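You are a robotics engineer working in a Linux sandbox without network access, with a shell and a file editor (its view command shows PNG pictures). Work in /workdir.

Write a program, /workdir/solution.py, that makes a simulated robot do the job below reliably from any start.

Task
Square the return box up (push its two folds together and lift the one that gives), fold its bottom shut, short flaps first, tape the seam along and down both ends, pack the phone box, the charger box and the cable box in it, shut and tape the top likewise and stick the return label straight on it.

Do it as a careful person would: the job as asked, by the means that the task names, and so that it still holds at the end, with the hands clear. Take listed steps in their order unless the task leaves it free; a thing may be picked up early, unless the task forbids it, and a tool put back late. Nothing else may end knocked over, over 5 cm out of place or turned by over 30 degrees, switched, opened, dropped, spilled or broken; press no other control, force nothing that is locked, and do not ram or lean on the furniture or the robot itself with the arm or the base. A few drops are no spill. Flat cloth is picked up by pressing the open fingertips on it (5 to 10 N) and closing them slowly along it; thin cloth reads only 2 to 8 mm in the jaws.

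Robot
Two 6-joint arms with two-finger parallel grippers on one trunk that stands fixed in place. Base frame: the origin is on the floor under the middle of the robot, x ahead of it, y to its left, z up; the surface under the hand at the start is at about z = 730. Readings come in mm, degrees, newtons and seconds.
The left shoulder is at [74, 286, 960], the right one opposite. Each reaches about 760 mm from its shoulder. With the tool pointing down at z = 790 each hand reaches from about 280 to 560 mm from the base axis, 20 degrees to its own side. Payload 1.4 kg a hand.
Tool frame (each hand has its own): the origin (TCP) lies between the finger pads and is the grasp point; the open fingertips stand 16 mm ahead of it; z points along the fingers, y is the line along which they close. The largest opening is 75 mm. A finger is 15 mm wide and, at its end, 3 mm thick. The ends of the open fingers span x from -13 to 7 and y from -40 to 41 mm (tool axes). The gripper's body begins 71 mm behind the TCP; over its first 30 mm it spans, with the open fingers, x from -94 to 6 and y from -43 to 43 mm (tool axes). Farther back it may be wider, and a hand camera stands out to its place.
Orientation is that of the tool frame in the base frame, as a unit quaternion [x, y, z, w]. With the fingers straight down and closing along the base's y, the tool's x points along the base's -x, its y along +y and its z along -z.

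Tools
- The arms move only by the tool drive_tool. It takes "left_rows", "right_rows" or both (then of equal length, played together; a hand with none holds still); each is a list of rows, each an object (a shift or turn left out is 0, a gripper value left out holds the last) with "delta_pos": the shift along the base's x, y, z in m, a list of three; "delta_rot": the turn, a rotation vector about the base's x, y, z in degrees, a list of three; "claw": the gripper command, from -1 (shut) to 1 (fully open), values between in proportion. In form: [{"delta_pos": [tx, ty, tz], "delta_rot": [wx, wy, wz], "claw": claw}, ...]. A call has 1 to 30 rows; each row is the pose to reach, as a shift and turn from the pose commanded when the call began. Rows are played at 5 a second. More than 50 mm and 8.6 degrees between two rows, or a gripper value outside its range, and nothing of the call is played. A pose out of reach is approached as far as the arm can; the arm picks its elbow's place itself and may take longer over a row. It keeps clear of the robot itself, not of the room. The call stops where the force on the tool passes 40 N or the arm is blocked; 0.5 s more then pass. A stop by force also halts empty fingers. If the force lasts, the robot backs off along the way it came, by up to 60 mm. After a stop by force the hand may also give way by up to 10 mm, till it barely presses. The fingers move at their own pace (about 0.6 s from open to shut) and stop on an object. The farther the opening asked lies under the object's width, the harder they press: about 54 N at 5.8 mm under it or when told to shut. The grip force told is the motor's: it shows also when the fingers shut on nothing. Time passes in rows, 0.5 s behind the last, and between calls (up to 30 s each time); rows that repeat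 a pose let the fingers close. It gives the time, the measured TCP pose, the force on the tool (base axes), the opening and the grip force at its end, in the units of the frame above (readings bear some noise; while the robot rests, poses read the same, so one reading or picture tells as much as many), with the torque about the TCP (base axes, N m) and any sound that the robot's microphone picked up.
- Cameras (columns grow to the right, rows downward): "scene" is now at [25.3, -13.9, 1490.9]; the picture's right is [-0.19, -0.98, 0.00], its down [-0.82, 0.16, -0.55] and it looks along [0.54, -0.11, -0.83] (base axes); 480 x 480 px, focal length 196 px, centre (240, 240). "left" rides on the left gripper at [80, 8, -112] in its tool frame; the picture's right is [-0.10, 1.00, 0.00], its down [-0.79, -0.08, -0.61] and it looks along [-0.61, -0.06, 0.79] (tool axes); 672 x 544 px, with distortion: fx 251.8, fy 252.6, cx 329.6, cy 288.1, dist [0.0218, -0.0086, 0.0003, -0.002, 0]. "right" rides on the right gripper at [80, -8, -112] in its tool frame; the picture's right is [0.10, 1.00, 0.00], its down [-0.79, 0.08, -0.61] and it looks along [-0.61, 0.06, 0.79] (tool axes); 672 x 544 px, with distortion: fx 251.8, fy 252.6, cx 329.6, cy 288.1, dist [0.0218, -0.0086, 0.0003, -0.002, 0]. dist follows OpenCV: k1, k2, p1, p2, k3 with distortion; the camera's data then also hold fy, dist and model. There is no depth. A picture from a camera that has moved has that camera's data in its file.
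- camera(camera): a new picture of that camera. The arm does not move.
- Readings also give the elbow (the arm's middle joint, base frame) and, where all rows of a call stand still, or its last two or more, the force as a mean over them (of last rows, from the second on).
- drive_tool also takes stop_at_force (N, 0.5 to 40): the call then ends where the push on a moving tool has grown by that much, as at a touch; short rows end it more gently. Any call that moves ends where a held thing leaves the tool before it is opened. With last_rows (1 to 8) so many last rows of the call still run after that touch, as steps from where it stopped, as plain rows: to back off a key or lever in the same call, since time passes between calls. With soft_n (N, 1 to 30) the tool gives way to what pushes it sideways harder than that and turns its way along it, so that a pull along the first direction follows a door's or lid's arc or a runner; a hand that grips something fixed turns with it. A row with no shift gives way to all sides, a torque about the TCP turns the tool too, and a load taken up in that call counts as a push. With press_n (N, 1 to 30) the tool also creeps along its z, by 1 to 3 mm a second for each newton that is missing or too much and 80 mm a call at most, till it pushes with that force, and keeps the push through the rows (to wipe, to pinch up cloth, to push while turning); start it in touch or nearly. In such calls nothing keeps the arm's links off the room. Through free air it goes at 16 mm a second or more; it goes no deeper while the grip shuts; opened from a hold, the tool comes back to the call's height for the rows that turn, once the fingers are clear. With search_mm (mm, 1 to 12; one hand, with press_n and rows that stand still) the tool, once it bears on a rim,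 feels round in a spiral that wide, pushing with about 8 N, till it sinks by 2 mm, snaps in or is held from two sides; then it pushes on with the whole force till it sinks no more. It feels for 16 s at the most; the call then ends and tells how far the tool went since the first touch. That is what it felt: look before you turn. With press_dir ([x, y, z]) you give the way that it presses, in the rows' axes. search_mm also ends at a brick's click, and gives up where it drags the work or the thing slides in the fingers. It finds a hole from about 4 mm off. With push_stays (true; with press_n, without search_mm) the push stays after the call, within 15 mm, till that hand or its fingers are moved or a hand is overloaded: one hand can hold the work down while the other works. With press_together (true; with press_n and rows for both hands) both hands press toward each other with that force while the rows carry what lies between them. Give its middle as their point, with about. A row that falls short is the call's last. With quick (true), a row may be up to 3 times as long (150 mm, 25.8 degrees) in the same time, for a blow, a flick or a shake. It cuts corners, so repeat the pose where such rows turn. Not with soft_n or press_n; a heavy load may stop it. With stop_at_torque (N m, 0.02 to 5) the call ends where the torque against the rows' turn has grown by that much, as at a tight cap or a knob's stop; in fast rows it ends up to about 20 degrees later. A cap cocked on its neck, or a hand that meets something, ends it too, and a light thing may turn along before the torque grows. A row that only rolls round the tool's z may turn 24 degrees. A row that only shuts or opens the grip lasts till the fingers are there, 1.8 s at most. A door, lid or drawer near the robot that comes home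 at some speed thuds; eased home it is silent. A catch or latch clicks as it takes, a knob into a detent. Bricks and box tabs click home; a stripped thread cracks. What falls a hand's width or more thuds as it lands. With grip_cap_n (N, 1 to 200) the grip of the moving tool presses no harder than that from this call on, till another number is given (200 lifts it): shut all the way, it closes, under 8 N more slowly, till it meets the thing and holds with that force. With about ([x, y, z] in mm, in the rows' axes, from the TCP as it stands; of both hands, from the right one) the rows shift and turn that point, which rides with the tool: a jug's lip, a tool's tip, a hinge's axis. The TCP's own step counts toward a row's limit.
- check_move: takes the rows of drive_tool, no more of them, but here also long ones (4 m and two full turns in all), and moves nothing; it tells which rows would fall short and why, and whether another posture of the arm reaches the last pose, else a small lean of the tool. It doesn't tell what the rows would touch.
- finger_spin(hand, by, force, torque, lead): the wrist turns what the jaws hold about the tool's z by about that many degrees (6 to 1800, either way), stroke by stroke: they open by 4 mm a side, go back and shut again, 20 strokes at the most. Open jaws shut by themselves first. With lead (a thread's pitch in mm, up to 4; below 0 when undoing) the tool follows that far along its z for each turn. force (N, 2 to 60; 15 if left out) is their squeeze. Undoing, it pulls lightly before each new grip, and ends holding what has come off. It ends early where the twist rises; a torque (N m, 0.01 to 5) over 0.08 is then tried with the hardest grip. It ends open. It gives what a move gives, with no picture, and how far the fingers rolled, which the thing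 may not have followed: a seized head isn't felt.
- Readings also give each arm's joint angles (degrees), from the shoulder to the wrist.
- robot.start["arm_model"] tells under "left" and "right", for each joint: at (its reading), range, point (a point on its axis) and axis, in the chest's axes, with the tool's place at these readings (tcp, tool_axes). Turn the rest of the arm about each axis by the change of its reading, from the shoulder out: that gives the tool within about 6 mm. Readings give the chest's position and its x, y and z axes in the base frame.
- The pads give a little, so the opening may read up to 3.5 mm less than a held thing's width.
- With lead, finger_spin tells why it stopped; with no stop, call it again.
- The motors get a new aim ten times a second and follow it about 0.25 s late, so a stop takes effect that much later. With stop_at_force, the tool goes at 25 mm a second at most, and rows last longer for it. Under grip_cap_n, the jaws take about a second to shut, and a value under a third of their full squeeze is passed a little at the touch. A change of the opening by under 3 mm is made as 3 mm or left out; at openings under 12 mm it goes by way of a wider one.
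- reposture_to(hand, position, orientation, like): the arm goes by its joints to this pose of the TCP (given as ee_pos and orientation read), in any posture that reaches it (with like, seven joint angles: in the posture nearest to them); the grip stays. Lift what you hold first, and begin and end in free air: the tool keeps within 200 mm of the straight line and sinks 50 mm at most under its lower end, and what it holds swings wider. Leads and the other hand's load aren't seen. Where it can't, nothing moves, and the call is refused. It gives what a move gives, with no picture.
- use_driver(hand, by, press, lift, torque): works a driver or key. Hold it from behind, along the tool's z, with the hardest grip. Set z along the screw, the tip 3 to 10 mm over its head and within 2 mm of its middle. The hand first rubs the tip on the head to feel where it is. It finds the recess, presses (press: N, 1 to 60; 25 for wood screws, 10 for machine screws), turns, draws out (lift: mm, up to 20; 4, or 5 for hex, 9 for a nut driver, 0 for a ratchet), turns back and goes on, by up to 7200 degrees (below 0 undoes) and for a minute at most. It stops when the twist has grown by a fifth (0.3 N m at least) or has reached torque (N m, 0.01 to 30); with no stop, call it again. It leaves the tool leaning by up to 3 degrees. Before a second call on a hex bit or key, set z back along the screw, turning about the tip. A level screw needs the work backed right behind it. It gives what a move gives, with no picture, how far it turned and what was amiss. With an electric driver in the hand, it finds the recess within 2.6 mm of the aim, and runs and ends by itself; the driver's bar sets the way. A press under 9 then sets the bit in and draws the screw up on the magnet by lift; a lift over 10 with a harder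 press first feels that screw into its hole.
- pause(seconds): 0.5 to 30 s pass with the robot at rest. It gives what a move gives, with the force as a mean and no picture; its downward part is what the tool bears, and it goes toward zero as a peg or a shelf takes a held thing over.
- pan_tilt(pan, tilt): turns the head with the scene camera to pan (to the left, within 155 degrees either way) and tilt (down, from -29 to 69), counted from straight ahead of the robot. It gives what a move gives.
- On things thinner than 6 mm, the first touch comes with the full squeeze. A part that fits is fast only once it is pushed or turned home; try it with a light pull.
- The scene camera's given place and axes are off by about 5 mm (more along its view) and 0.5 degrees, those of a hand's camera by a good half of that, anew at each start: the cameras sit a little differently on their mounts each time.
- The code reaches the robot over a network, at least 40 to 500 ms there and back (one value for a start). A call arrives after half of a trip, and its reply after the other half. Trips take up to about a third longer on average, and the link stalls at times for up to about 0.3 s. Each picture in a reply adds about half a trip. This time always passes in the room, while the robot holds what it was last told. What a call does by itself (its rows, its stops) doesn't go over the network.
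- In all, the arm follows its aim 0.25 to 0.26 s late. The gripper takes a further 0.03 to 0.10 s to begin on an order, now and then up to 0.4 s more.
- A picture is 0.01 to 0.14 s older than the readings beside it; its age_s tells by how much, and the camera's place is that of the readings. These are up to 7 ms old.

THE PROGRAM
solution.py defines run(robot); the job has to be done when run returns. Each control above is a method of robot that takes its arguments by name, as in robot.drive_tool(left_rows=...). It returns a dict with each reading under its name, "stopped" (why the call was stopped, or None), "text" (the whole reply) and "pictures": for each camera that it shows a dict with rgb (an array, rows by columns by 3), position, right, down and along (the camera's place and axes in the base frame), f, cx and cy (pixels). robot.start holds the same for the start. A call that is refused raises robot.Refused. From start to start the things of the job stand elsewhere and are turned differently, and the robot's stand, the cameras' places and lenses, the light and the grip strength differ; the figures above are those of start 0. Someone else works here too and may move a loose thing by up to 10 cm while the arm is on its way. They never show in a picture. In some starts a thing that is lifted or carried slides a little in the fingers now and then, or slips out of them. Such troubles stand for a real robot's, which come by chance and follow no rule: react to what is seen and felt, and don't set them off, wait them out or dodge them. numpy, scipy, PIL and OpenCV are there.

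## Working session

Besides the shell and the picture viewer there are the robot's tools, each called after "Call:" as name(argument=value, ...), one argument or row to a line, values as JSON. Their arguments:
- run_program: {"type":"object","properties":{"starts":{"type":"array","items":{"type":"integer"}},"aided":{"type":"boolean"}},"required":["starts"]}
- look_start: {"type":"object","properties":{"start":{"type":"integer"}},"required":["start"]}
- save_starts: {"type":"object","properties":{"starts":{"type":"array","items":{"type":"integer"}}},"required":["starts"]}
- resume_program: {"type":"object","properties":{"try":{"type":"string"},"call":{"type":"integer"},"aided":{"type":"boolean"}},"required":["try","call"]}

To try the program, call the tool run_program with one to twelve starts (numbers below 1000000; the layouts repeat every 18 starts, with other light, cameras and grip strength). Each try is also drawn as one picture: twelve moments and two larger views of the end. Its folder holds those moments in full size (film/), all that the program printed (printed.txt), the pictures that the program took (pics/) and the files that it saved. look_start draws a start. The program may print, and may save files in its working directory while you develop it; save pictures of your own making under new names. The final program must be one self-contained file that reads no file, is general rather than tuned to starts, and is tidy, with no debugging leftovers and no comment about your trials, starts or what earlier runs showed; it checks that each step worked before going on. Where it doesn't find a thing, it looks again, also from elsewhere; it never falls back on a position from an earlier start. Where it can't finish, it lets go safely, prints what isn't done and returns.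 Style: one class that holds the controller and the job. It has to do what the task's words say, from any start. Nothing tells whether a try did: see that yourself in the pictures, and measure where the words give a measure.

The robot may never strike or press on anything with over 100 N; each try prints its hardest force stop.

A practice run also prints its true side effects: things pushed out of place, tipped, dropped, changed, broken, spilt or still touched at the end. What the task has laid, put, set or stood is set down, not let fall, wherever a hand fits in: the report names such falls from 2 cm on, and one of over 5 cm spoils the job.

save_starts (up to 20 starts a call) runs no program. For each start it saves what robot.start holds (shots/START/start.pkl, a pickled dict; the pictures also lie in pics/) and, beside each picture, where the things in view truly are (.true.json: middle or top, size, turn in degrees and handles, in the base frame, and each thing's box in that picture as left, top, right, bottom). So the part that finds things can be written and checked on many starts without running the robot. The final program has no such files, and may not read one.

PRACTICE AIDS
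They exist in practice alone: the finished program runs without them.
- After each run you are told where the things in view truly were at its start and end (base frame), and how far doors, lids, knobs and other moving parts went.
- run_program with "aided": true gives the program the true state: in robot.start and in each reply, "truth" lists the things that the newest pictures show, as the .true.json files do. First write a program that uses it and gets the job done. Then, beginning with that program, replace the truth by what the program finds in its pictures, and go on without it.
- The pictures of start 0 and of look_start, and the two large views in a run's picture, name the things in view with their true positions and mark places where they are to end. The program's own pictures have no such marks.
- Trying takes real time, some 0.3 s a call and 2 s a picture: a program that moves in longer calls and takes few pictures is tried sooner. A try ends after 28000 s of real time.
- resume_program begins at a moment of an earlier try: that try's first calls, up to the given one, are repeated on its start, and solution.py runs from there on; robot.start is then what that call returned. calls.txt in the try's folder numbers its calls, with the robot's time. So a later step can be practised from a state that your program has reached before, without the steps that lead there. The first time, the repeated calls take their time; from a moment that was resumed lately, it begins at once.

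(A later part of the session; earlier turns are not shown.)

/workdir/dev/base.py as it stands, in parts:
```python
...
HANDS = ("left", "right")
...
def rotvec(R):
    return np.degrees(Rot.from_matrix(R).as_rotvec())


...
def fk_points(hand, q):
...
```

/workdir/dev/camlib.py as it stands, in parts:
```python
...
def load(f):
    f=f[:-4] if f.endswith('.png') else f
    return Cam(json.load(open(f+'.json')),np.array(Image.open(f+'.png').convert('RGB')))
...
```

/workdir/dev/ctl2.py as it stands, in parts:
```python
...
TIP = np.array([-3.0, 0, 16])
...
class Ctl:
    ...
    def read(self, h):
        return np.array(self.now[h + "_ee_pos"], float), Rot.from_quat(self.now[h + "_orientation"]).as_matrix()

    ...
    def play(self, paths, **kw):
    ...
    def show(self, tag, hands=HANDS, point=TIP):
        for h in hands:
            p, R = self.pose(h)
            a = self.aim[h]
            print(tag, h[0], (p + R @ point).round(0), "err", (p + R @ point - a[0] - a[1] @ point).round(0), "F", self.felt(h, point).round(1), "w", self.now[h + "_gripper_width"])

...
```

```bash
cd /workdir/dev; cat base.py; cat lib.py
```

```text
import numpy as np
import cv2
from scipy.spatial.transform import Rotation as Rot

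np.set_printoptions(precision=2, suppress=True, linewidth=170)
HANDS = ("left", "right")
X, Y, Z = np.eye(3)
LIM = np.array([[-148, 173], [-88, 118], [2, 175], [-88, 88], [2, 178], [-118, 118]], float)


def unit(v):
    v = np.asarray(v, float)
    return v / np.linalg.norm(v)


def rot(axis, deg):
    return Rot.from_rotvec(unit(axis) * np.radians(deg)).as_matrix()


def rotvec(R):
    return np.degrees(Rot.from_matrix(R).as_rotvec())


def frame(z, x):
    z = unit(z)
    x = unit(np.asarray(x, float) - np.dot(x, z) * z)
    return np.column_stack([x, np.cross(z, x), z])


DOWN = frame(-Z, -X)


def ik(hand, p, R):
    """joint angles (6) as read, or None"""
    s = 1.0 if hand == "left" else -1.0
    w = np.asarray(p, float) - 166.3 * R[:, 2] - 44.0 * R[:, 0] - [60.0, 300.0 * s, 960.0]
    az = np.arctan2(w[1], w[0])
    e = np.array([np.cos(az), np.sin(az), 0.0])
    n = np.cross(Z, e)
    z = R[:, 2]
    side = np.arcsin(np.clip(z @ n, -1, 1))
    pitch = np.arctan2(z @ e, z[2])
    if pitch < -np.pi / 4:
        pitch += 2 * np.pi
    r = w @ e - 20.0 - 74.0 * np.sin(pitch)
    h = w[2] - 74.0 * np.cos(pitch)
    a, b = 264.0, np.hypot(245.0, 60.0)
    c = (r * r + h * h - a * a - b * b) / (2 * a * b)
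    if abs(c) > 1:
        return None
    bend = np.arccos(c)
    q2 = np.arctan2(r, h) - np.arctan2(b * np.sin(bend), a + b * np.cos(bend))
    q3 = bend + np.arctan2(60.0, 245.0)
    a6 = np.cos(pitch) * e - np.sin(pitch) * Z
    roll = np.arctan2(np.cross(a6, R[:, 0]) @ z, a6 @ R[:, 0])
    return np.degrees([-s * az, q2, q3, pitch - q2 - q3, np.pi / 2 + s * side, -s * roll])


def margin(hand, p, R):
    q = ik(hand, p, R)
    if q is None:
        return -99.0
    m = np.minimum(q - LIM[:, 0], LIM[:, 1] - q)
    m[2] = min(m[2], q[2] - 20)
    return m.min()


def fk_points(hand, q):
    s = 1.0 if hand == "left" else -1.0
    q = np.radians(q)
    az = -s * q[0]
    e = np.array([np.cos(az), np.sin(az), 0.0])
    n = np.cross(Z, e)
    d = lambda t: np.sin(t) * e + np.cos(t) * Z
    sh = np.array([60.0, 300.0 * s, 960.0]) + 20 * e
    el = sh + 264 * d(q[1])
    w5 = el + 245 * d(q[1] + q[2]) + 60 * d(q[1] + q[2] - np.pi / 2)
    pitch = q[1] + q[2] + q[3]
    w = w5 + 74 * d(pitch)
    side = s * (q[4] - np.pi / 2)
    z = np.cos(side) * d(pitch) + np.sin(side) * n
    x = rot(z, np.degrees(-s * q[5])) @ d(pitch + np.pi / 2)
    return sh, el, w5, w, w + 166.3 * z + 44 * x, frame(z, x)


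def radial(hand, p, pitch, roll=0.0):
    e = np.array(p, float) - [60.0, 300.0 if hand == "left" else -300.0, p[2]]
    e = unit(e)
    return frame(np.sin(np.radians(pitch)) * e + np.cos(np.radians(pitch)) * Z, -e - Z * (pitch < 170)) @ rot(Z, roll)


def axes(h, q):
    s = 1.0 if h == "left" else -1.0
    sh, el, w5, w, tcp, R = fk_points(h, q)
    az = np.radians(-s * q[0])
    n = np.array([-np.sin(az), np.cos(az), 0.0])
    return np.array([-s * Z, n, n, n, -s * unit(np.cross(n, w - w5)), -s * R[:, 2]]), np.array([[60, 300 * s, 960.0], sh, el, w5, w, w])


def torque(h, q, at, F, T=np.zeros(3)):
    a, o = axes(h, q)
    return (a * (np.cross(at - o, F) / 1000 + T)).sum(1)


STIFF = np.array([80, 80, 80, 10, 10, 10.0])

def flat(c):
    t = c.T["return box"]
    u = dirn(t["yaw"])
    m = np.array(t["centre"]) + 70 * u; m[2] = 730
    return m, u

def wait(c, s):
    c.now = c.robot.pause(seconds=s); c.calls += 1

def square(c, upto=125):
    m, u = flat(c)
    t = np.radians(56)
    RL = frame(-Z * np.cos(t) + u * np.sin(t), np.cross(u, Z))
    t = np.radians(48)
    RR = frame(-Z * np.cos(t) + Y * np.sin(t), -X)
    A, B, C = m - 165 * u, m + 25 * u + 4 * Z, m + 165 * u
    w = 6
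    low = TIP + [0, -w / 2 * np.sign(RR[2, 1]), 0]
    up = TIP + [0, (w / 2 + 2) * np.sign(RR[2, 1]), 0]
    c.play({"left": c.line(c.aim["left"], *at(A - 20 * u + 40 * Z, RL), -1, n=4), "right": c.line(c.aim["right"], *at(C + 25 * u + 40 * Z, RR, low), w / 37.5 - 1, n=4)})
    c.both(at(A - 15 * u + 6 * Z, RL), at(C + 20 * u + 7 * Z, RR, low), step=15)
    c.both(at(A - 4 * u + 5 * Z, RL), at(C + 9 * u + 6 * Z, RR, low), step=6)
    c.both(at(A - 4 * u + 2 * Z, RL), at(C + 9 * u + 2 * Z, RR, low), step=6); c.show("touch")
    c.loads = {"left": [(TIP, -6 * u + 3 * Z)], "right": [(TIP, 6 * u + 1 * Z)]}
    c.both(c.aim["left"], c.aim["right"], n=4)
    def push(a, F):
        p = B + 140 * (u * np.cos(np.radians(a)) + Z * np.sin(np.radians(a)))
        d = unit(p - A - 4 * Z)
        c.loads = {"left": [(TIP, -F * (d @ u) * u + 2.5 * Z)], "right": [(up, F * d)]}
        c.both(c.aim["left"], at(p, RR, up), step=10, n=3)
    for a, F in ((12, 10), (15, 14), (30, 12), (50, 7), (70, 5), (90, 4), (108, 4)):
        push(a, F)
        if a == 30:
            c.state("a%d" % a)
            if c.T["left wall"]["now"] < 10: return False
    arc = lambda a: at(B + 140 * (u * np.cos(np.radians(a)) + Z * np.sin(np.radians(a))), RR, up)
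    c.loads = {"left": [], "right": [(up, 8 * Z)]}
    c.both(c.aim["left"], arc(110), n=4)
    c.go("left", c.aim["left"][0] - 100 * u + 10 * Z); c.by("left", -60 * u + 120 * Z)
    c.state("alone")
    for a, F in ((125, 6), (upto, 4), (125, 2), (105, 1), (95, 0)):
        c.loads["right"] = [(up, F * Z)]
        c.go("right", *arc(a), step=10, n=3)
        if a == upto: c.state("a%d" % a)
    c.by("right", 60 * u + 40 * Z, step=10)
    c.state("free")
    return True

def boxpose(c, tag="", cam="scene"):
    """centre and axes (u left->right, v bottom->top, w front->back) from a new picture's truth"""
    old, c.T = c.T, {}
    c.snap(cam)
    T = c.T; c.T = {**old, **T}
    names = [n for n in LOCAL if n in T and "centre" in T[n]]
    if len(names) < 3:
        print(tag, "box not seen", names); return c.mem.get("box", (np.array([420, 0, 804.0]), np.array([-Y, X, Z]).T))
    A = np.array([LOCAL[n] for n in names], float); B = np.array([T[n]["pivot" if "flap" in n else "centre"] for n in names], float)
    while True:
        K = Rot.align_vectors(B - B.mean(0), A - A.mean(0))[0].as_matrix()
        m = B.mean(0) - K @ A.mean(0)
        e = np.linalg.norm(A @ K.T + m - B, axis=1)
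        if e.max() < 14 or len(A) < 5: break
        A, B = np.delete(A, e.argmax(), 0), np.delete(B, e.argmax(), 0)
    g = lambda n: "%d" % round(T[n]["now"]) if n in T else "?"
    print(tag, "#%d" % c.calls, m.round(0), "u az %.0f el %.0f v %s" % (np.degrees(np.arctan2(K[1, 0], K[0, 0])), np.degrees(np.arcsin(K[2, 0])), K[:, 1].round(2)), "walls", g("left wall"), g("back wall"), g("right wall"),
          "bot lrfb", *[g(s + " bottom flap") for s in ("left", "right", "front", "back")], "top", *[g(s + " top flap") for s in ("left", "right", "front", "back")])
    c.mem["box"] = m, K
    return m, K

def level(m, K):
    u = unit(K[:, 0] * [1, 1, 0])
    return np.r_[m[:2], 804.0], np.column_stack([u, np.cross(Z, u), Z])

def turnflat(c, goal, u2):
    m, u = flat(c)
    P = lambda m, u, z: [at(m + s * 110 * u + z * Z, frame(-Z - 0.2 * s * -Y + 0.15 * X, -X)) for h, s in zip(HANDS, (-1, 1))]
    a, b = P(m, u, 60)
    c.play({"left": c.arc("left", c.aim["left"], *a, -1), "right": c.arc("right", c.aim["right"], *b, -1)})
    c.both(*P(m, u, 12), step=15)
    c.loads = {h: [(TIP, 4 * Z)] for h in HANDS}
    c.both(*P(m, u, 11), n=4)
    c.both(*P(goal, u2, 11), step=8)
    c.loads = {h: [] for h in HANDS}
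    c.both(*P(goal, u2, 70))
    c.state("turned")

def clampflip(c, m, u, to, u2=None, F=4, w=35, tau=24, d0=40, deg=90, lift=None, half=96):
    """squeeze the end walls at m (u from the left hand to the right) and turn by deg, near side up"""
    pt = np.array([-12.0, 0, 16])
    u2 = u if u2 is None else u2
    def hands(p, u, d, gap):
        t = np.radians(tau + max(0, gap - 25) * .5)
        dev = np.cos(np.radians(d)) * np.cross(Z, u) - np.sin(np.radians(d)) * Z
        return [at(p + s * (half + gap) * u, frame(-s * u * np.cos(t) + dev * np.sin(t), dev), pt) for s in (-1, 1)]
    L, R = hands(m + 70 * Z, u, 80, 60)
    c.play({"left": c.arc("left", c.aim["left"], *L, w / 37.5 - 1), "right": c.arc("right", c.aim["right"], *R, w / 37.5 - 1)})
    c.both(*hands(m, u, d0, 20), step=25)
    c.both(*hands(m, u, d0, 5), step=8); c.show("near", point=pt)
    c.loads = {"left": [(pt, -F * u)], "right": [(pt, F * u)]}
    c.both(*hands(m, u, d0, 0), n=4); c.show("held", point=pt)
    boxpose(c, "held")
    top = (m + to) / 2; top[2] = lift or 730 + 148
    c.loads = {"left": [(pt, -F * u - .65 * Z)], "right": [(pt, F * u - .65 * Z)]}
    c.both(*hands(np.r_[m[:2], m[2] + 30], u, d0, 0), step=8); c.show("up", point=pt); boxpose(c, "up")
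    for dz in (45, 60, 75):
        c.both(*hands(np.r_[m[:2], m[2] + dz], u, d0, 0), step=4); c.show("z%d" % dz, point=pt); boxpose(c)
    top = np.r_[m[:2], m[2] + 75]
    for k in (.08, .16, .3, .5, .7):
        c.both(*hands(top, u, d0 + deg * k, 0), step=5, turn=2, about=pt); c.show("k%.2f" % k, point=pt); boxpose(c)
    c.both(*hands(top, u2, d0 + deg * .9, 0), step=15, about=pt); c.show("turned", point=pt); boxpose(c, "turned")
    c.both(*hands(to, u2, d0 + deg, 0), step=8, about=pt); c.show("down", point=pt)
    c.loads = {h: [] for h in HANDS}
    c.both(*hands(to, u2, d0 + deg, 2), n=4)
    c.both(*hands(to, u2, d0 + deg, 25), step=10)
    c.both(*hands(to + 30 * Z, u2, 80, 60))
    return boxpose(c, "flipped")

def tipup(c, m, K, to, yaw=0, h="right", t0=38, verbose=True):
    """pinch the upper near flap and tip the tube over its far edge"""
    u, v = K[:, 0], K[:, 1]
    def tool(t, v):
        t = np.radians(t)
        return frame(np.cos(t) * v - np.sin(t) * Z, np.cross(v, Z) * (1 if h == "right" else -1))
    def hold(a):
        s = a / 90
        Ka = rot(Z, yaw * s) @ rot(-u, a) @ K
        ma = m + (np.r_[to, 0] - m) * s
        ma[2] = 730 + 116 * np.sin(np.radians(a)) + 74 * np.cos(np.radians(a))
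        return ma + Ka @ [0, -104, 72], tool(np.clip(a, t0, 80), rot(Z, yaw * s) @ v)
    R = tool(t0, v)
    upw = R[:, 1] * np.sign(R[2, 1])
    edge = m + K @ [0, -116, 70]
    p = edge + 12 * R[:, 2] + 16 * upw
    c.swing(h, p - 45 * R[:, 2] + 10 * Z, R, 0.5)
    c.go(h, p, step=15); c.show("in", [h], np.zeros(3))
    if verbose: boxpose(c, "in")
    P = m + K @ [0, -104, 72] + [15, 0, 60]
    c.play({h: [(p + (P - p) * k / 8, R, 0.5 - 1.5 * k / 8) for k in range(1, 9)] + [(P, R, -1)] * 2}, grip_cap_n=40); c.show("grip", [h], np.zeros(3))
    if verbose: boxpose(c, "held")
    c.loads[h] = [(np.array([0, 0, 50.0]), -1.3 * Z)]
    c.go(h, P + [20, 0, 55], tool(t0 + 10, v), step=12)
    if verbose: boxpose(c, "hang")
    v2 = rot(Z, yaw) @ v
    foot = np.r_[to, 730] - 72 * v2
    arc = lambda a, dz=0: foot + 263 * (np.sin(np.radians(a)) * v2 + np.cos(np.radians(a)) * Z) + dz * Z
    c.go(h, arc(6, 15), tool(78, v2), step=15, turn=4)
    if verbose: boxpose(c, "over")
    for a in (6, 14, 23, 33.2):
        c.loads[h] = [(np.array([0, 0, 50.0]), -0.6 * Z)]
        c.go(h, arc(a), tool(80, v2), step=10)
        if verbose: boxpose(c, "a%d" % a)
    c.loads[h] = []
    c.grip(h, -0.3)
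    c.go(h, c.aim[h][0] + 45 * Z - 10 * v2, tool(68, v2))
    c.park(h)
    return boxpose(c, "stood")

def standing(c, tag="box"):
    """middle, direction of the long walls (to the right), of the short walls (away) and the rim's height"""
    m, K = boxpose(c, tag)
    T = c.T
    ax = lambda *ns: next(np.array(T[n]["axis"]) * [1, 1, 0] for n in ns if n in T)
    e = "bottom" if K[2, 1] < 0 else "top"
    u = unit(ax("back %s flap" % e, "front %s flap" % e)); w = unit(ax("right %s flap" % e, "left %s flap" % e))
    u, w = u * -np.sign(u[1]), w * np.sign(w[0])
    m = np.mean([T["%s %s flap" % (s, e)]["pivot"] for s in ("left", "right")], axis=0)
    if type(c.robot).__name__ == "Fake" and "expect_u" in c.mem: return c.mem["expect"], c.mem["expect_u"], np.cross(Z, c.mem["expect_u"])
    return m, u, w

def shorts(c, m, u, w, angles, rho=52, tilt=(45, 15), first=0):
    n = np.cross(w, Z)
    def hands(a, out=0):
        a = np.radians(a)
        P = []
        for s in (-1, 1):
            t = np.radians(tilt[s > 0])
            R = frame(-Z * np.cos(t) - s * n * np.sin(t), -w)
            d, nn = -s * n * np.sin(a) + Z * np.cos(a), s * n * np.cos(a) + Z * np.sin(a)
            P.append(at(m + s * 95 * u - 38 * w + rho * d + (6 + out) * nn, R))
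        return P
    L, R = hands(0, 30)
    c.play({"left": c.arc("left", c.aim["left"], *L, -1), "right": c.arc("right", c.aim["right"], *R, -1)})
    a0 = first
    c.both(*hands(first, 3), step=10)
    for a, hold in angles:
        if hold < 0:
            a0 = a
            c.both(*hands(a, 3), step=15); boxpose(c, "back to %d" % a); continue
        rows = [hands(k) for k in np.arange(a0, a + (.1 if a > a0 else -.1), 5 if a > a0 else -5)]
        c.play({h: [r[i] + (None,) for r in rows] for i, h in enumerate(HANDS)})
        if hold: wait(c, hold)
        c.show("a%d" % a, ["right"]); boxpose(c, "a%d" % a)
        a0 = a
    return hands

def flipped(t): return frame(-Z, X) @ rot(Y, t)
def default(t): return frame(-Z, -X) @ rot(Y, -t)
GRIP, ROLLER, GCOM = np.array([-48, -17, -4.]), np.array([140.5, -49.5, 0]), np.array([10, -5, 0.])

def gunpose(c):
    t = c.T["red tape gun"]
    if type(c.robot).__name__ == "Fake" and "gunexpect" in c.mem: return c.mem["gunexpect"]
    return np.array(t["centre"], float), rot(Z, t["yaw"])

def turngun(c, to, yaw, hold=default(20)):
    h = "right"
    g, G = gunpose(c)
    p, R = g + G @ GRIP, G @ hold
    c.swing(h, p + 90 * Z, R, 0.6)
    c.go(h, p, step=25)
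    c.grip(h, -1, grip_cap_n=200)
    c.loads[h] = [(hold.T @ (GCOM - GRIP), -5.0 * Z)]
    c.go(h, p + 25 * Z, step=10, n=4)
    R = rot(Z, yaw) @ hold
    q = np.r_[to, p[2]]
    c.go(h, q + 25 * Z, R, turn=6)
    c.go(h, q + 2 * Z, step=10)
    c.loads[h] = []
    c.go(h, q, n=4)
    c.grip(h, 0.6)
    c.mem["gunexpect"] = q - rot(Z, yaw) @ GRIP, rot(Z, yaw)
    c.go(h, q + 110 * Z)

def takegun(c, t=15):
    h = "right"
    g, G = gunpose(c)
    p, R = g + G @ GRIP, G @ flipped(t)
    c.swing(h, p + 100 * Z, R, 0.6)
    c.go(h, p, step=25)
    c.grip(h, -1, grip_cap_n=200)
    p1, R1 = c.pose(h)
    c.mem["gun"] = R1.T @ (g - p1), R1.T @ G
    c.loads[h] = [(gpoint(c, GCOM), -5.0 * Z)]
    c.go(h, p + 200 * Z, step=20)

def gpoint(c, a):
    return c.mem["gun"][0] + c.mem["gun"][1] @ a

def gunat(c, pos, th, d=Y):
    gz = np.cross(Z, d)
    gx = -(Z * np.cos(np.radians(th)) + d * np.sin(np.radians(th)))
    R = np.column_stack([gx, np.cross(gz, gx), gz]) @ c.mem["gun"][1].T
    return np.asarray(pos, float) - R @ gpoint(c, ROLLER), R

def gunshow(c, tag, d=Y):
    p, R = c.pose("right")
    G = R @ c.mem["gun"][1]
    print(tag, "roller", (p + R @ gpoint(c, ROLLER)).round(0), "th %.1f side %.1f" % (np.degrees(np.arctan2(-G[:, 0] @ d, -G[2, 0])), np.degrees(np.arcsin(G[2, 2]))),
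          "F", (c.felt("right", gpoint(c, ROLLER))).round(1), "w", c.now["right_gripper_width"])

def guntruth(c):
    p, R = c.pose("right")
    t = c.T["red tape gun"]
    print("  gun off", (np.array(t["centre"]) - p - R @ gpoint(c, np.zeros(3))).round(0), "handle off", (np.array(t["handles"][0]) - p - R @ gpoint(c, np.array([-93, -16, 0.]))).round(0), [k for k in c.T if "tape" in k and "gun" not in k])

def holdpose(m, u, w, s=-60, dz=0, tilt=48):
    t = np.radians(tilt)
    return at(m + s * u + (8 + dz) * Z, frame(u * np.sin(t) - Z * np.cos(t), -u), np.array([3., 0, 16]))

def pinchturn(c, m, u, w, k, upto=72, beta=25, rho=54, F=3):
    """the left hand pinches a long flap (k: -1 near, 1 far) at its left end and turns it in"""
    def hand(a, back=0):
        a, b = np.radians([a, beta])
        d = -k * w * np.sin(a) + Z * np.cos(a)
        R = frame(u * np.cos(b) - d * np.sin(b), -d)
        return m + 4 * Z + k * 72 * w - 86 * u + rho * d - back * R[:, 2], R
    h = "left"
    c.swing(h, *hand(0, 55), 0.2)
    c.go(h, *hand(0), step=20)
    c.grip(h, -1, 5, grip_cap_n=40)
    c.loads[h] = [(np.zeros(3), F * Z)]
    for a0, a1 in ((0, 30), (30, upto + 8)):
        c.play({h: [hand(a) + (None,) for a in np.linspace(a0, a1, 9)[1:]]}); c.show("a%d" % a1, [h]); boxpose(c)
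    wait(c, 3)
    c.loads[h] = []
    c.play({h: [hand(a) + (None,) for a in np.linspace(upto + 8, 42, 6)[1:]]})
    c.grip(h, -0.5, 2)
    c.go(h, *hand(42, 55))

def holdshorts(c, m, u, w, dz):
    R = frame(-Z + 0.45 * w, -w)
    return at(m + 30 * w + dz * Z, R)

def roll(c, m, u, a, z, th, F=(0, 0), **kw):
    """roller to a along the travel and z over the top, with the force F on it (along the travel, up)"""
    d = -u
    top = m + 6 * Z
    c.loads["right"] = [(gpoint(c, GCOM), -5.0 * Z), (gpoint(c, ROLLER), F[0] * d + F[1] * Z)]
    kw.setdefault("step", 10)
    return c.go("right", *gunat(c, top + a * d + z * Z, th, d), about=gpoint(c, ROLLER), **kw)

def rshow(c, m, u, tag):
    p, R = c.pose("right")
    G = R @ c.mem["gun"][1]
    r = p + R @ gpoint(c, ROLLER) - m - 6 * Z
    W = ik("right", *c.read("right")) - ik("right", *c.cmd["right"]) - c.defl("right", ik("right", p, R), p, R, [(gpoint(c, GCOM), -5.0 * Z)])
    q = ik("right", p, R)
    J = np.array([torque("right", q, p + R @ gpoint(c, ROLLER), e) for e in (-u, Z, np.cross(u, Z))]).T
    k = 1 / np.array([.5, .7, .7, .07, .07, .07])
    F = np.linalg.lstsq(J * k[:, None], np.radians(W) * STIFF * k, rcond=None)[0]
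    print(tag, "a %.0f z %.0f side %.0f th %.0f" % (-r @ u, r[2], r @ np.cross(u, Z), np.degrees(np.arctan2(G[:, 0] @ u, -G[2, 0]))), "F", F.round(1), "w", c.now["right_gripper_width"])

def peek(c, h, cam, target, claw=1):
    best = max(((margin(h, *c.look_pose(h, np.array(cam, float), target, rot(np.array(target) - cam, r) @ Z, off)) - .1 * abs(r), r, off) for r in range(-90, 91, 15) for off in (-15, -5, 5, 15, 25)))
    c.swing(h, *c.look_pose(h, np.array(cam, float), target, rot(np.array(target) - cam, best[1]) @ Z, best[2]), claw)

def holdlongs(c, m, u, w, F=18):
    c.swing("left", *holdpose(m, u, w, dz=75), 1)
    c.go("left", *holdpose(m, u, w, dz=35), step=10)
    P = c.line(c.aim["left"], *holdpose(m, u, w), n=9)
    for j in (0, 3, 6):
        c.play({"left": [P[i][:2] + (1 - i / 8, [(TIP, F * (i + 1) / 9 * Z)]) for i in range(j, j + 3)]})
    c.show("hold", ["left"])

def longs2(c, m, u, w, beta=25, rho=54):
    def hand(a, back=0):
        a, b = np.radians([a, beta])
        d = w * np.sin(a) + Z * np.cos(a)
        R = frame(u * np.cos(b) - d * np.sin(b), -d)
        return m + 4 * Z - 72 * w - 86 * u + rho * d - back * R[:, 2], R
    def far(a, out=0):
        R = frame(-Z + 0.6 * w, -w)
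        out += 26 * np.tan(np.radians(max(0, 31 - a)))
        a = np.radians(a)
        d, n = -w * np.sin(a) + Z * np.cos(a), w * np.cos(a) + Z * np.sin(a)
        return at(m + 4 * Z + 72 * w + 15 * u + 44 * d + (3 + out) * n, R, np.array([6., 0, 16]))
    h = "left"
    c.swing(h, *hand(0, 55), 0.2)
    c.go(h, *hand(0), step=20)
    c.grip(h, -1, 5, grip_cap_n=40)
    c.loads[h] = [(np.zeros(3), 3 * Z)]
    c.play({h: [hand(a) + (None,) for a in np.linspace(0, 80, 17)[1:]]}); c.show("near", [h]); boxpose(c)
    c.loads["right"] = []
    c.go("right", *holdshorts(c, m, u, w, 100), step=25)
    p, R = far(0, 14)
    c.go("right", p + 50 * Z, R, -1)
    c.go("right", p, step=25)
    c.play({"right": [far(a) + (None, [(TIP, 5 * min(1, a / 20) * (w * np.cos(np.radians(a)) + Z * np.sin(np.radians(a))))]) for a in np.linspace(0, 85, 18)]}); c.show("far"); boxpose(c)
    wait(c, 3)
    c.loads = {"left": [], "right": []}
    c.play({h: [hand(a) + (None,) for a in np.linspace(76, 42, 6)[1:]], "right": c.line(c.aim["right"], c.aim["right"][0] + 70 * Z, n=5)})
    c.grip(h, -0.5, 2)
    c.go(h, *hand(42, 55))

LOCAL = {"return box": (0, 0, -72), "back wall": (0, 0, 72), "left wall": (-97, 0, 0), "right wall": (97, 0, 0)}
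for _e, _s in (("bottom", -1), ("top", 1)):
    LOCAL.update({"front %s flap" % _e: (0, 46 * _s, -72), "back %s flap" % _e: (0, 46 * _s, 72), "left %s flap" % _e: (-97, 42 * _s, 0), "right %s flap" % _e: (97, 42 * _s, 0)})


def shorts2(c, m, u, w, rho=57, N=4.3, end="bottom"):
    v = np.cross(Z, u)
    fake = type(c.robot).__name__ == "Fake"
    def hand(s, a, out=0, side=-47, rho=rho, N=0, shift=0, lean=0.15):
        t = np.radians(np.interp(a, (15, 70), (80, 50)))
        a = np.radians(a)
        R = frame(u * np.sin(t) - Z * np.cos(t), -v) if s < 0 else frame(-Z + (0.45 if shift else lean) * v, -v)
        d, nn = -s * u * np.sin(a) + Z * np.cos(a), s * u * np.cos(a) + Z * np.sin(a)
        return at(m + (s * 95 - shift) * u + side * v + rho * d + (5 + out) * nn, R) + (1 if shift else -1, [(TIP, N * nn)])
    def fold(h, s, spans, **k):
        for a0, a1 in spans:
            A = np.arange(a0, a1 + 1, 5)
            o = HANDS[h == "left"]
            c.play({h: [hand(s, a, N=np.interp(a, (0, 25, 40, 65, 95), (0, 5, 6, 6, N)), **k) for a in A],
                    o: [c.aim[o] + (None, [(np.zeros(3), -s * u * np.interp(a, (0, 20, 45, 75), (0, 3.4, 3, 0)))]) for a in A]})
            c.show("a%d" % a1); boxpose(c)
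    near = m - 72 * w
    m = near + 72 * v
    R = frame(-Z + 1.0 * u, -u)
    p = near - 45 * u + 58 * Z
    P = hand(1, 0, 22, lean=0.45)
    if c.T["right %s flap" % end]["now"] < 30:
        c.play({"left": c.arc("left", c.aim["left"], p - 60 * R[:, 2] + 25 * Z, R, 0.2), "right": c.arc("right", c.aim["right"], P[0] + 50 * Z + 10 * u, P[1], -1)})
        c.go("left", p, step=20)
        c.grip("left", -1, 5, grip_cap_n=200)
        if c.now["left_gripper_width"] < 0.3 and not fake: return
        c.go("right", *hand(1, 0, 18)[:2], step=20)
        fold("right", 1, ((0, 50), (55, 105)))
        c.play({"right": [hand(1, a) for a in (100, 85, 70, 55)]})
        c.go("right", *hand(1, 0, -20, lean=0.35, rho=100)[:2])
        c.grip("left", 0, 3)
        c.by("left", -60 * R[:, 2] + 25 * Z)
        if not fake: m, u, w = standing(c)
        if c.T["right %s flap" % end]["now"] < 30 and not fake: return
    c.mark("one")
    near = m - 72 * w
    v = np.cross(Z, u)
    m = near + 72 * v
    R = frame(-Z + 0.3 * u, -u)
    p = near + 45 * u + 58 * Z
    P = hand(-1, 0, 25)
    c.play({"left": c.line(c.aim["left"], P[0] + 50 * Z, P[1], -1), "right": c.line(c.aim["right"], p + 60 * Z, R, 0.2)})
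    c.both(P[:2], (p, R), step=20)
    c.grip("right", -1, 5)
    fold("left", -1, ((0, 25), (30, 50), (55, 100)), side=-50)
    c.play({"left": [hand(-1, 100, rho=r, N=N * rho / r) for r in (50, 44, 38)]})
    c.grip("right", 0, 3)
    c.by("right", 55 * Z)
    if not fake: m, u, w = standing(c)
    v = np.cross(Z, u)
    P = hand(1, 30, 10, 30, shift=38)
    c.go("right", P[0] + 45 * Z, P[1], 1)
    c.play({"right": [hand(1, a, side=30, shift=38, N=N * np.interp(a, (50, 100), (0, .8))) for a in np.arange(35, 101, 5)]})
    c.loads["left"] = []; c.loads["right"] = [(TIP, 1.6 * N * Z)]
    c.both((c.aim["left"][0] - 60 * u + 70 * Z, c.aim["left"][1]), holdshorts(c, m, u, w, -2), step=15); c.show("held", ["right"]); boxpose(c, "held")

def longs2(c, m, u, w, k, to=None, az=None, beta=18, rho=54, between=None):
    """pinch-turn one long flap, then drag the box by it"""
    def hand(a, back=0, m=m, u=u):
        w = np.cross(Z, u)
        a, b = np.radians([a, beta])
        d = -k * w * np.sin(a) + Z * np.cos(a)
        R = frame(u * np.cos(b) - d * np.sin(b), -d)
        return m + 4 * Z + k * 72 * w - 89 * u + rho * d - back * R[:, 2], R
    h = "left"
    c.loads[h] = []
    c.swing(h, *hand(0, 55), 0.2)
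    c.go(h, *hand(0), step=20)
    c.grip(h, -1, 5, grip_cap_n=200)
    c.loads[h] = [(np.zeros(3), 3 * Z)]
    c.play({h: [hand(a) + (None,) for a in np.linspace(0, 76, 17)[1:]]}); c.show("turned", [h]); boxpose(c)
    if between: between()
    else: wait(c, 3)
    c.loads[h] = []
    c.play({h: [hand(a) + (None,) for a in np.linspace(76, 42, 6)[1:]]})
    m2, u2 = (np.r_[to, m[2]], dirn(az)) if to else (m, u)
    c.go(h, *hand(42, 0, m2, u2), step=10, turn=3)
    c.grip(h, -0.4, 2)
    c.go(h, *hand(42, 55, m2, u2))
    c.mem["expect"] = m2; c.mem["expect_u"] = u2

def tape(c, m, u, w, part):
    if part == 0:
        roll(c, m, u, -135, -55, -20, step=25)
        roll(c, m, u, -113, -57, -20, step=5); rshow(c, m, u, "touch")
        roll(c, m, u, -112, -57, -20, (-4.5, 0), n=6); rshow(c, m, u, "press")
        roll(c, m, u, -112, -30, -20, (-4.5, -2)); rshow(c, m, u, "up")
        roll(c, m, u, -112, 0, -20, (-4.5, -2)); rshow(c, m, u, "up"); boxpose(c)
        roll(c, m, u, -106, 15, -20, (-2, -2), n=3)
        roll(c, m, u, -85, 16, -20, (0, 0), n=3); rshow(c, m, u, "corner")
        roll(c, m, u, -75, 13, -15, (0, 5), n=3); rshow(c, m, u, "down")
        roll(c, m, u, -40, 13, -10, (0, 6))
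        roll(c, m, u, 0, 13, -5, (0, 7)); rshow(c, m, u, "top"); boxpose(c)
    if part == 1:
        c.loads["left"] = []
        c.grip("left", None, 6)
        c.by("left", -30 * u + 30 * Z)
        taz = np.degrees(np.arctan2(u[1], u[0])) - 40
        R = frame(dirn(taz) * np.sin(np.radians(55)) - Z * np.cos(np.radians(55)), -dirn(taz)) @ rot(Z, -30)
        p = m + 6 * Z - 40 * u + 52 * w
        c.go("left", *at(p + 35 * Z - 20 * u, R), -1)
        c.go("left", *at(p + 4 * Z, R), step=10)
        for F in (6, 11, 16):
            c.loads["left"] = [(TIP, F * Z)]
            c.go("left", *at(p, R), n=3)
        c.show("hold2", ["left"]); boxpose(c)
        roll(c, m, u, 45, 13, 15, (0, 6))
        roll(c, m, u, 85, 13, 35, (0, 5)); rshow(c, m, u, "top"); boxpose(c)
    if part == 2:
        roll(c, m, u, 100, 13, 44, (0, 2), n=3); rshow(c, m, u, "edge")
        roll(c, m, u, 114, 4, 46, (0, 0), n=3); rshow(c, m, u, "round")
        roll(c, m, u, 113, -12, 46, (2, 0), n=3); rshow(c, m, u, "round")
        roll(c, m, u, 111, -18, 46, (4.5, 0), n=3); rshow(c, m, u, "wall"); boxpose(c)
        roll(c, m, u, 111, -52, 46, (4.5, 0), step=6); rshow(c, m, u, "wall"); boxpose(c)
        for th in (38, 30, 24):
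            roll(c, m, u, 111, -52, th, (4.5, 0), turn=3); rshow(c, m, u, "cut")
        roll(c, m, u, 135, -35, 28, n=4)
        roll(c, m, u, 135, 50, 20); boxpose(c)
```

```bash
cd /workdir/dev; cat e32.py; cat mk; cat dry.py; cat geo.py; cat lv.py
```

```text
START, RESUME = 7, ("059_start7", "creased")

def go(c, robot):
    m, u, w = standing(c)
    takegun(c, 12)
    if c.now["right_gripper_width"] < 10 and type(robot).__name__ != "Fake": return
    c.swing("right", *gunat(c, m + 160 * u - 20 * Z, -20, -u))
    holdlongs(c, m, u, w)
    m, u, w = standing(c); guntruth(c)
    c.mark("ready")
    tape(c, m, u, w, 0)
    c.mark("half")
    tape(c, m, u, w, 1)
    c.mark("edge")
    tape(c, m, u, w, 2)
    c.mark("cut")
#!/bin/bash
cd /workdir/dev; cat base.py ctl2.py lib.py "$@" > ../solution.py; python3 dry.py 7
# kinematic stand-in: readings equal commands
import sys, pickle, runpy, os, io, contextlib
from geo import *
import traceback
WARN=[]
class Fake:
    class Refused(Exception): pass
    def __init__(s,start):
        s.start=pickle.load(open(f'/workdir/shots/{start}/start.pkl','rb')); s.now=dict(s.start); s.now['truth']=[]; s.n=0; import json; s.start['truth']=json.load(open(f'/workdir/shots/{start}/pics/000_scene.true.json'))['things']
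    def drive_tool(s,**k):
        s.now=dict(s.now); s.n+=1
        s.audit(k)
        for h in HANDS:
            rows=k.get(h+'_rows')
            if rows:
                assert len(rows)<=30
                last=(np.zeros(3),np.eye(3))
                for r in rows:
                    cur=(np.array(r['delta_pos'])*1000,Rot.from_rotvec(np.radians(r['delta_rot'])).as_matrix())
                    assert np.linalg.norm(cur[0]-last[0])<50 and np.linalg.norm(rotvec(cur[1]@last[1].T))<8.6,(h,cur,last)
                    last=cur
                s.now[h+'_ee_pos']=np.array(s.now[h+'_ee_pos'])+cur[0]
                s.now[h+'_orientation']=Rot.from_matrix(cur[1]@Rot.from_quat(s.now[h+'_orientation']).as_matrix()).as_quat()
        return s.now
    W={'left':75,'right':75}
    def audit(s,k):
        n=max(len(k.get(h+'_rows') or []) for h in HANDS); worst=dict(ml=99,mr=99,slab=99,table=99,apart=99)
        for i in range(n):
            P={}
            for h in HANDS:
                p=np.array(s.now[h+'_ee_pos'],float); R=Rot.from_quat(s.now[h+'_orientation']).as_matrix()
                rows=k.get(h+'_rows')
                if rows:
                    r=rows[i]; p=p+np.array(r['delta_pos'])*1000; R=Rot.from_rotvec(np.radians(r['delta_rot'])).as_matrix()@R
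                    if 'claw' in r: s.W[h]=37.5*(1+r['claw'])
                    worst['m'+h[0]]=min(worst['m'+h[0]],margin(h,p,R))
                P[h]=hand_points(p,R,s.W[h],h)
                if rows:
                    worst['slab']=min(worst['slab'],slab(P[h])); worst['table']=min(worst['table'],table(P[h][16:]))
            worst['apart']=min(worst['apart'],apart(P['left'],P['right']))
        bad={a:int(b) for a,b in worst.items() if b<dict(ml=10,mr=10,slab=15,table=3,apart=15)[a]}
        if bad:
            st=[f for f in traceback.extract_stack() if 'solution' in f.filename and f.name not in('run','play','both','swing','by','grip')]
            WARN.append('%d %s %s'%(s.n,' '.join('%s:%d'%(f.name,f.lineno) for f in st[:3]),bad))
    def camera(s,camera): return dict(pictures=s.start['pictures'],truth=[dict(name='return box',centre=[400,0,732],yaw=-90),dict(name='return box left wall',now=90),dict(name='return box back wall',now=90,centre=[400,0,872])] if  os.environ.get('FLAT') else getattr(s,'T',[]))
    def fake(s,c):
        s.now=dict(c.now); s.T=list(c.T.values())
        for h in HANDS: s.now[h+'_ee_pos']=c.cmd[h][0]; s.now[h+'_orientation']=Rot.from_matrix(c.cmd[h][1]).as_quat()
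    def check_move(s,**k): return dict(text='every row is in reach')
    def pause(s,seconds): return s.now
    def pan_tilt(s,**k): return s.now
os.chdir('/workdir/tmp'); f=Fake(int(sys.argv[1]))
with contextlib.redirect_stdout(io.StringIO()) as o:
    try: runpy.run_path('/workdir/solution.py')['run'](f); err=None
    except Exception as e:
        import traceback; err=traceback.format_exc()
print('\n'.join(WARN[:30]))
print('calls',f.n,'OK' if not err else err[-700:])
from base import *
def _lerp(P, n=4):
    P = np.array(P, float); return np.vstack([np.linspace(a, b, n, endpoint=False) for a, b in zip(P, P[1:])] + [P[-1:]])
PROF = _lerp([(16, -13, 3), (-11, -23, 10), (-30, -42, 19), (-48, -68, 30), (-56, -90, 32), (-71, -94, 32)], 3)   # z, xmin, thickness
def fingers(w):
    out = []
    for z, x0, th in PROF:
        for x in np.linspace(x0, 6, 4):
            for s in (1, -1):
                out += [(x, s * w / 2, z, 0), (x, s * (w / 2 + th), z, 0)]
    return np.array(out, float)
BODY = np.array([(x, y, z, 0) for x in np.linspace(-94, 6, 5) for y in (-43, 0, 43) for z in (-71, -87)] +
                [(-44, 0, z, 30) for z in (-100, -120, -140, -166, -185)] + [(x, 0, -122, 5) for x in (0, 20, 40, 60)] + [(85, 0, -118, 20)], float)
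def hand_points(p, R, w, h=None, part="all"):
    L = BODY if part == "body" else np.vstack([fingers(w), BODY])
    P = np.c_[p + L[:, :3] @ R.T, L[:, 3]]
    if h:
        q = ik(h, p, R)
        if q is not None:
            sh, el, w5, W, _, _ = fk_points(h, q)
            P = np.vstack([P, np.c_[np.linspace(W, w5, 3), [36] * 3], np.c_[np.linspace(w5, el, 8), [36] * 8], np.c_[np.linspace(el, sh, 6)[:-1], [42] * 5]])
    return P
def sd_box(P, c, K, half):
    d = np.abs((P[:, :3] - c) @ K) - half
    return (np.linalg.norm(np.maximum(d, 0), axis=1) + np.minimum(d.max(1), 0) - P[:, 3]).min()
def slab(P):
    return sd_box(P, np.array([0, 0, 905.0]), np.eye(3), np.array([200, 450, 15.0]))
def table(P):
    return (P[:, 2] - P[:, 3]).min() - 730
def apart(P, Q):
    return (np.linalg.norm(P[:, None, :3] - Q[None, :, :3], axis=2) - P[:, None, 3] - Q[None, :, 3]).min()
#!/usr/bin/env python3
# lv.py [run] spec...   spec: cam:index[,index..][:crop l,t,r,b][:scale]
import sys,glob
from PIL import Image, ImageDraw
a=sys.argv[1:]
d=sorted(glob.glob('/workdir/runs/*'))[-1]
if ':' not in a[0]: d=glob.glob('/workdir/runs/'+a.pop(0)+'*')[0]
ims=[]
for s in a:
    s=s.split(':'); F=[f for f in sorted(glob.glob(d+'/pics/*_'+s[0]+'.png'))]
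    idx=range(len(F)) if s[1]=='all' else [int(i) for i in s[1].split(',')]
    for i in idx:
        im=Image.open(F[i]).convert('RGB')
        if s[0]!='scene': im=im.rotate(180)
        if len(s)>2 and s[2]: im=im.crop(tuple(map(int,s[2].split(','))))
        elif s[0]=='scene': im=im.crop((170,120,410,330))
        k=float(s[3]) if len(s)>3 else (2 if s[0]=='scene' else .75)
        im=im.resize((int(im.width*k),int(im.height*k)),Image.LANCZOS)
        ImageDraw.Draw(im).text((3,3),F[i].split('/')[-1],fill=(255,255,0)); ims.append(im)
x=y=h=W=0;P=[]
for im in ims:
    if x+im.width>1530: x=0;y+=h;h=0
    P.append((x,y)); x+=im.width; h=max(h,im.height); W=max(W,x)
o=Image.new('RGB',(W,y+h))
for im,p in zip(ims,P): o.paste(im,p)
o.save('/workdir/tmp/a.png'); print(d,o.size)
```

```bash
cd /workdir/dev; python3 - <<'E'
s=open('lib.py').read()
s=s.replace('''    for j in (0, 3, 6):
        c.play({"left": [P[i][:2] + (1 - i / 8, [(TIP, F * (i + 1) / 9 * Z)]) for i in range(j, j + 3)]})
    c.show("hold", ["left"])''','''    c.play({"left": [P[i][:2] + (1 - i / 8, [(TIP, min(F, 13) * (i + 1) / 9 * Z)]) for i in range(9)]})
    c.show("hold", ["left"])
    if F > 13:
        c.play({"left": [P[-1][:2] + (None, [(TIP, F * Z)])] * 2})
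        c.show("hold", ["left"])''')
s=s.replace("for F in (6, 11, 16):","for F in (6, 11, 14):")
open('lib.py','w').write(s)
E
sed -i 's/holdlongs(c, m, u, w)/holdlongs(c, m, u, w, 16)/' e32.py; ./mk e32.py
```

```text
calls 38 OK
```

Call:
resume_program(
  try="059_start7",
  call=138,
  aided=true,
)

```text
start 7: the program ran to its end; ended at 279 s after 9 calls; force stops 0; side effects: wc carton back bottom is still touched; wc carton front bottom is still touched; wc gun is still touched; picture: runs/061_start7/film.png
truly, at the start (base frame, mm): return box middle [505.0, -211.0, 732.0], turned -106.0 degrees; phone box middle [645.0, 193.0, 745.0], turned 156.0 degrees; return box inside top [467.0, -199.0, 803.0], turned -106.0 degrees; charger box middle [359.0, 53.0, 747.0], turned -37.0 degrees; cable box middle [525.0, 16.0, 743.0], turned -146.0 degrees; return label middle [647.0, 22.0, 805.0], turned -92.0 degrees; return box front bottom flap middle [427.0, -188.0, 732.0], turned to 0.0 degrees (shut 90.0, open 0.0); return box left bottom flap middle [438.0, -165.0, 738.0], turned to 0.0 degrees (shut 90.0, open 0.0); return box back bottom flap middle [388.0, -322.0, 741.0], turned to 0.0 degrees (shut 90.0, open 0.0); return box left wall middle [512.0, -187.0, 738.0], turned to 2.0 degrees (shut 90.0, open 0.0); return box back wall middle [466.0, -345.0, 741.0], turned to 178.0 degrees (shut 90.0, open 0.0); return box left top flap middle [587.0, -209.0, 738.0], turned to 0.0 degrees (shut 90.0, open 0.0); return box front top flap middle [583.0, -234.0, 732.0], turned to 0.0 degrees (shut 90.0, open 0.0); return box back top flap middle [544.0, -368.0, 741.0], turned to 0.0 degrees (shut 90.0, open 0.0); label feeder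 middle [673.0, 21.0, 767.0], turned -92.0 degrees
truly, at the end (base frame, mm): return box middle [400.0, -225.0, 846.0], turned -52.0 degrees; phone box middle [645.0, 193.0, 745.0], turned 156.0 degrees; return box inside top [457.0, -181.0, 886.0], turned -52.0 degrees; charger box middle [302.0, 298.0, 747.0], turned 0.0 degrees; return label middle [647.0, 22.0, 805.0], turned -92.0 degrees; return box left bottom flap middle [419.0, -133.0, 889.0], turned to 88.7 degrees (shut 90.0, open 0.0); red tape gun middle [585.0, -379.0, 967.0], turned 117.0 degrees; return box back bottom flap middle [488.0, -158.0, 906.0], turned to 66.3 degrees (shut 90.0, open 0.0); return box left wall middle [398.0, -105.0, 846.0], turned to 89.6 degrees (shut 90.0, open 0.0); return box front bottom flap middle [427.0, -204.0, 902.0], turned to 74.5 degrees (shut 90.0, open 0.0); return box back wall middle [514.0, -138.0, 846.0], turned to 90.4 degrees (shut 90.0, open 0.0); return box right bottom flap middle [495.0, -230.0, 889.0], turned to 88.5 degrees (shut 90.0, open 0.0); return box left top flap middle [398.0, -105.0, 769.0], turned to 0.0 degrees (shut 90.0, open 0.0); return box back top flap middle [513.0, -138.0, 765.0], turned to 0.8 degrees (shut 90.0, open 0.0); return box front top flap middle [400.0, -225.0, 765.0], turned to 1.1 degrees (shut 90.0, open 0.0); box leaflet middle [776.0, -274.0, 863.0], turned -89.0 degrees
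truly, parts that move: return box front bottom flap turns from 90 (shut) to 0 (open) degrees: 0 at the start, 0 to 74.5 on the way, 74.5 at the end; return box left bottom flap turns from 90 (shut) to 0 (open) degrees: 0 at the start, 0 to 88.7 on the way, 88.7 at the end; return box back bottom flap turns from 90 (shut) to 0 (open) degrees: 0 at the start, 0 to 66.3 on the way, 66.3 at the end; return box left wall turns from 90 (shut) to 0 (open) degrees: 2 at the start, 2 to 89.8 on the way, 89.6 at the end; return box back wall turns from 90 (shut) to 0 (open) degrees: 178 at the start, 90.2 to 178 on the way, 90.4 at the end; return box left top flap turns from 90 (shut) to 0 (open) degrees: 0 at the start, 0 to 0 on the way, 0 at the end; return box front top flap turns from 90 (shut) to 0 (open) degrees: 0 at the start, 0 to 1.1 on the way, 1.1 at the end; return box back top flap turns from 90 (shut) to 0 (open) degrees: 0 at the start, 0 to 0.8 on the way, 0.8 at the end
box #139 [ 451. -168.  846.] u az -57 el -0 v [-0.  0. -1.] walls 90 90 90 bot lrfb 86 86 37 41 top 0 ? 1 1
ERR STOPPED stopped in row 9 (left hand): the arm was blocked (hand on something outside); the commanded pose is now the measured one [326, 811, 644, 236]
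```

```bash
cd /workdir/dev; cat > t7.py <<'E'
from base import *
import pickle,glob
rows=[]
for d in sorted(glob.glob('/workdir/runs/*/log.pkl')):
    try: L=pickle.load(open(d,'rb'))
    except: continue
    for i,e in enumerate(L):
        if not isinstance(e,tuple) or len(e)!=2 or not isinstance(e[0],dict) or 'left' not in e[0]: continue
        q,r=e
        for h in HANDS:
            if q[h] is None or h+'_ee_pos' not in r: continue
            try: p,R=fk_points(h,q[h])[4:]
            except: continue
            pr=np.array(r[h+'_ee_pos']);Rr=Rot.from_quat(r[h+'_orientation']).as_matrix()
            er=np.linalg.norm(p-pr); ea=np.linalg.norm(rotvec(R@Rr.T))
            if er>28 or (r['stopped'] and h in r['stopped']): rows.append((d.split('/')[3],i,h[0],round(er),round(ea,1),np.round(r[h+'_contact_force']),(r['stopped'] or '')[:60]))
for r in rows[-45:]: print(*r)
E
python3 t7.py
```

```text
046_start7 27 r 64 11.9 [ 3. -3.  9.] 
046_start7 33 l 31 5.9 [-4. -1.  2.] 
046_start7 36 r 29 6.5 [10.  3.  4.] 
046_start7 37 r 68 13.4 [ 4.  2. 10.] 
051_start7 5 r 36 7.1 [ 2. -6.  3.] 
051_start7 6 r 49 9.3 [ 3. -4.  8.] 
052_start7 4 r 31 5.9 [ 4. -4.  4.] 
052_start7 5 r 49 10.2 [ 1. -7.  5.] 
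052_start7 6 r 61 12.5 [ 4. -4.  8.] 
054_start7 4 r 30 5.9 [ 4. -4.  3.] 
054_start7 14 l 48 5.8 [-5. 14. 16.] 
054_start7 14 r 35 7.4 [  4. -10.   0.] 
055_start7 4 l 48 5.8 [-7. 14. 15.] 
055_start7 4 r 34 7.1 [ 3. -9.  0.] 
056_start7 12 l 28 6.1 [-4.  6.  1.] 
057_start7 4 l 34 5.3 [-3.  5.  4.] 
057_start7 5 l 42 6.6 [ 2. -2.  3.] 
057_start7 6 l 60 10.6 [ 3. -5.  4.] 
057_start7 7 l 60 10.5 [ 2. -4.  5.] 
057_start7 8 l 60 10.5 [ 3. -3.  5.] 
057_start7 9 l 59 10.4 [ 2. -3.  5.] 
057_start7 10 l 59 10.4 [ 2. -4.  4.] 
057_start7 19 r 50 9.6 [2. 2. 7.] 
058_start7 13 l 76 15.9 [-3. -1.  6.] 
059_start7 13 l 37 6.6 [-1.  1.  5.] 
059_start7 25 l 182 33.2 [ 0. -1.  2.] stopped in row 8 (left hand): the arm was blocked (hand on s
059_start7 25 r 46 9.5 [ 1. -0. -3.] stopped in row 8 (left hand): the arm was blocked (hand on s
059_start7 26 r 52 10.7 [-0.  0. -4.] 
059_start7 27 r 51 9.3 [ 5. -2. -4.] 
059_start7 28 r 47 6.9 [ 0. -2. -4.] 
059_start7 29 r 56 7.4 [ 1. -1. -8.] 
059_start7 30 r 55 7.4 [ 0. -2. -6.] 
059_start7 31 r 52 9.1 [ 2. -2. -4.] 
059_start7 32 r 53 10.6 [ 7. -3. -2.] 
059_start7 33 r 53 10.3 [ 5. -2. -2.] 
059_start7 34 r 47 7.8 [ 6. -4. -3.] 
059_start7 35 r 48 8.2 [ 5. -2. -6.] 
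059_start7 36 r 49 8.4 [ 6. -3. -2.] 
059_start7 37 r 49 9.6 [ 2. -0. -4.] 
060_start7 7 l 56 9.4 [-1.  2.  8.] 
060_start7 8 l 96 17.0 [-2.  3. 11.] 
060_start7 9 l 182 33.6 [ 0. -0.  3.] stopped in row 3 (left hand): the arm was blocked (hand on s
060_start7 9 r 46 9.3 [ 0. -0. -4.] stopped in row 3 (left hand): the arm was blocked (hand on s
061_start7 7 l 145 26.6 [0. 0. 3.] stopped in row 9 (left hand): the arm was blocked (hand on s
061_start7 7 r 45 9.5 [-0. -0. -3.] stopped in row 9 (left hand): the arm was blocked (hand on s
```

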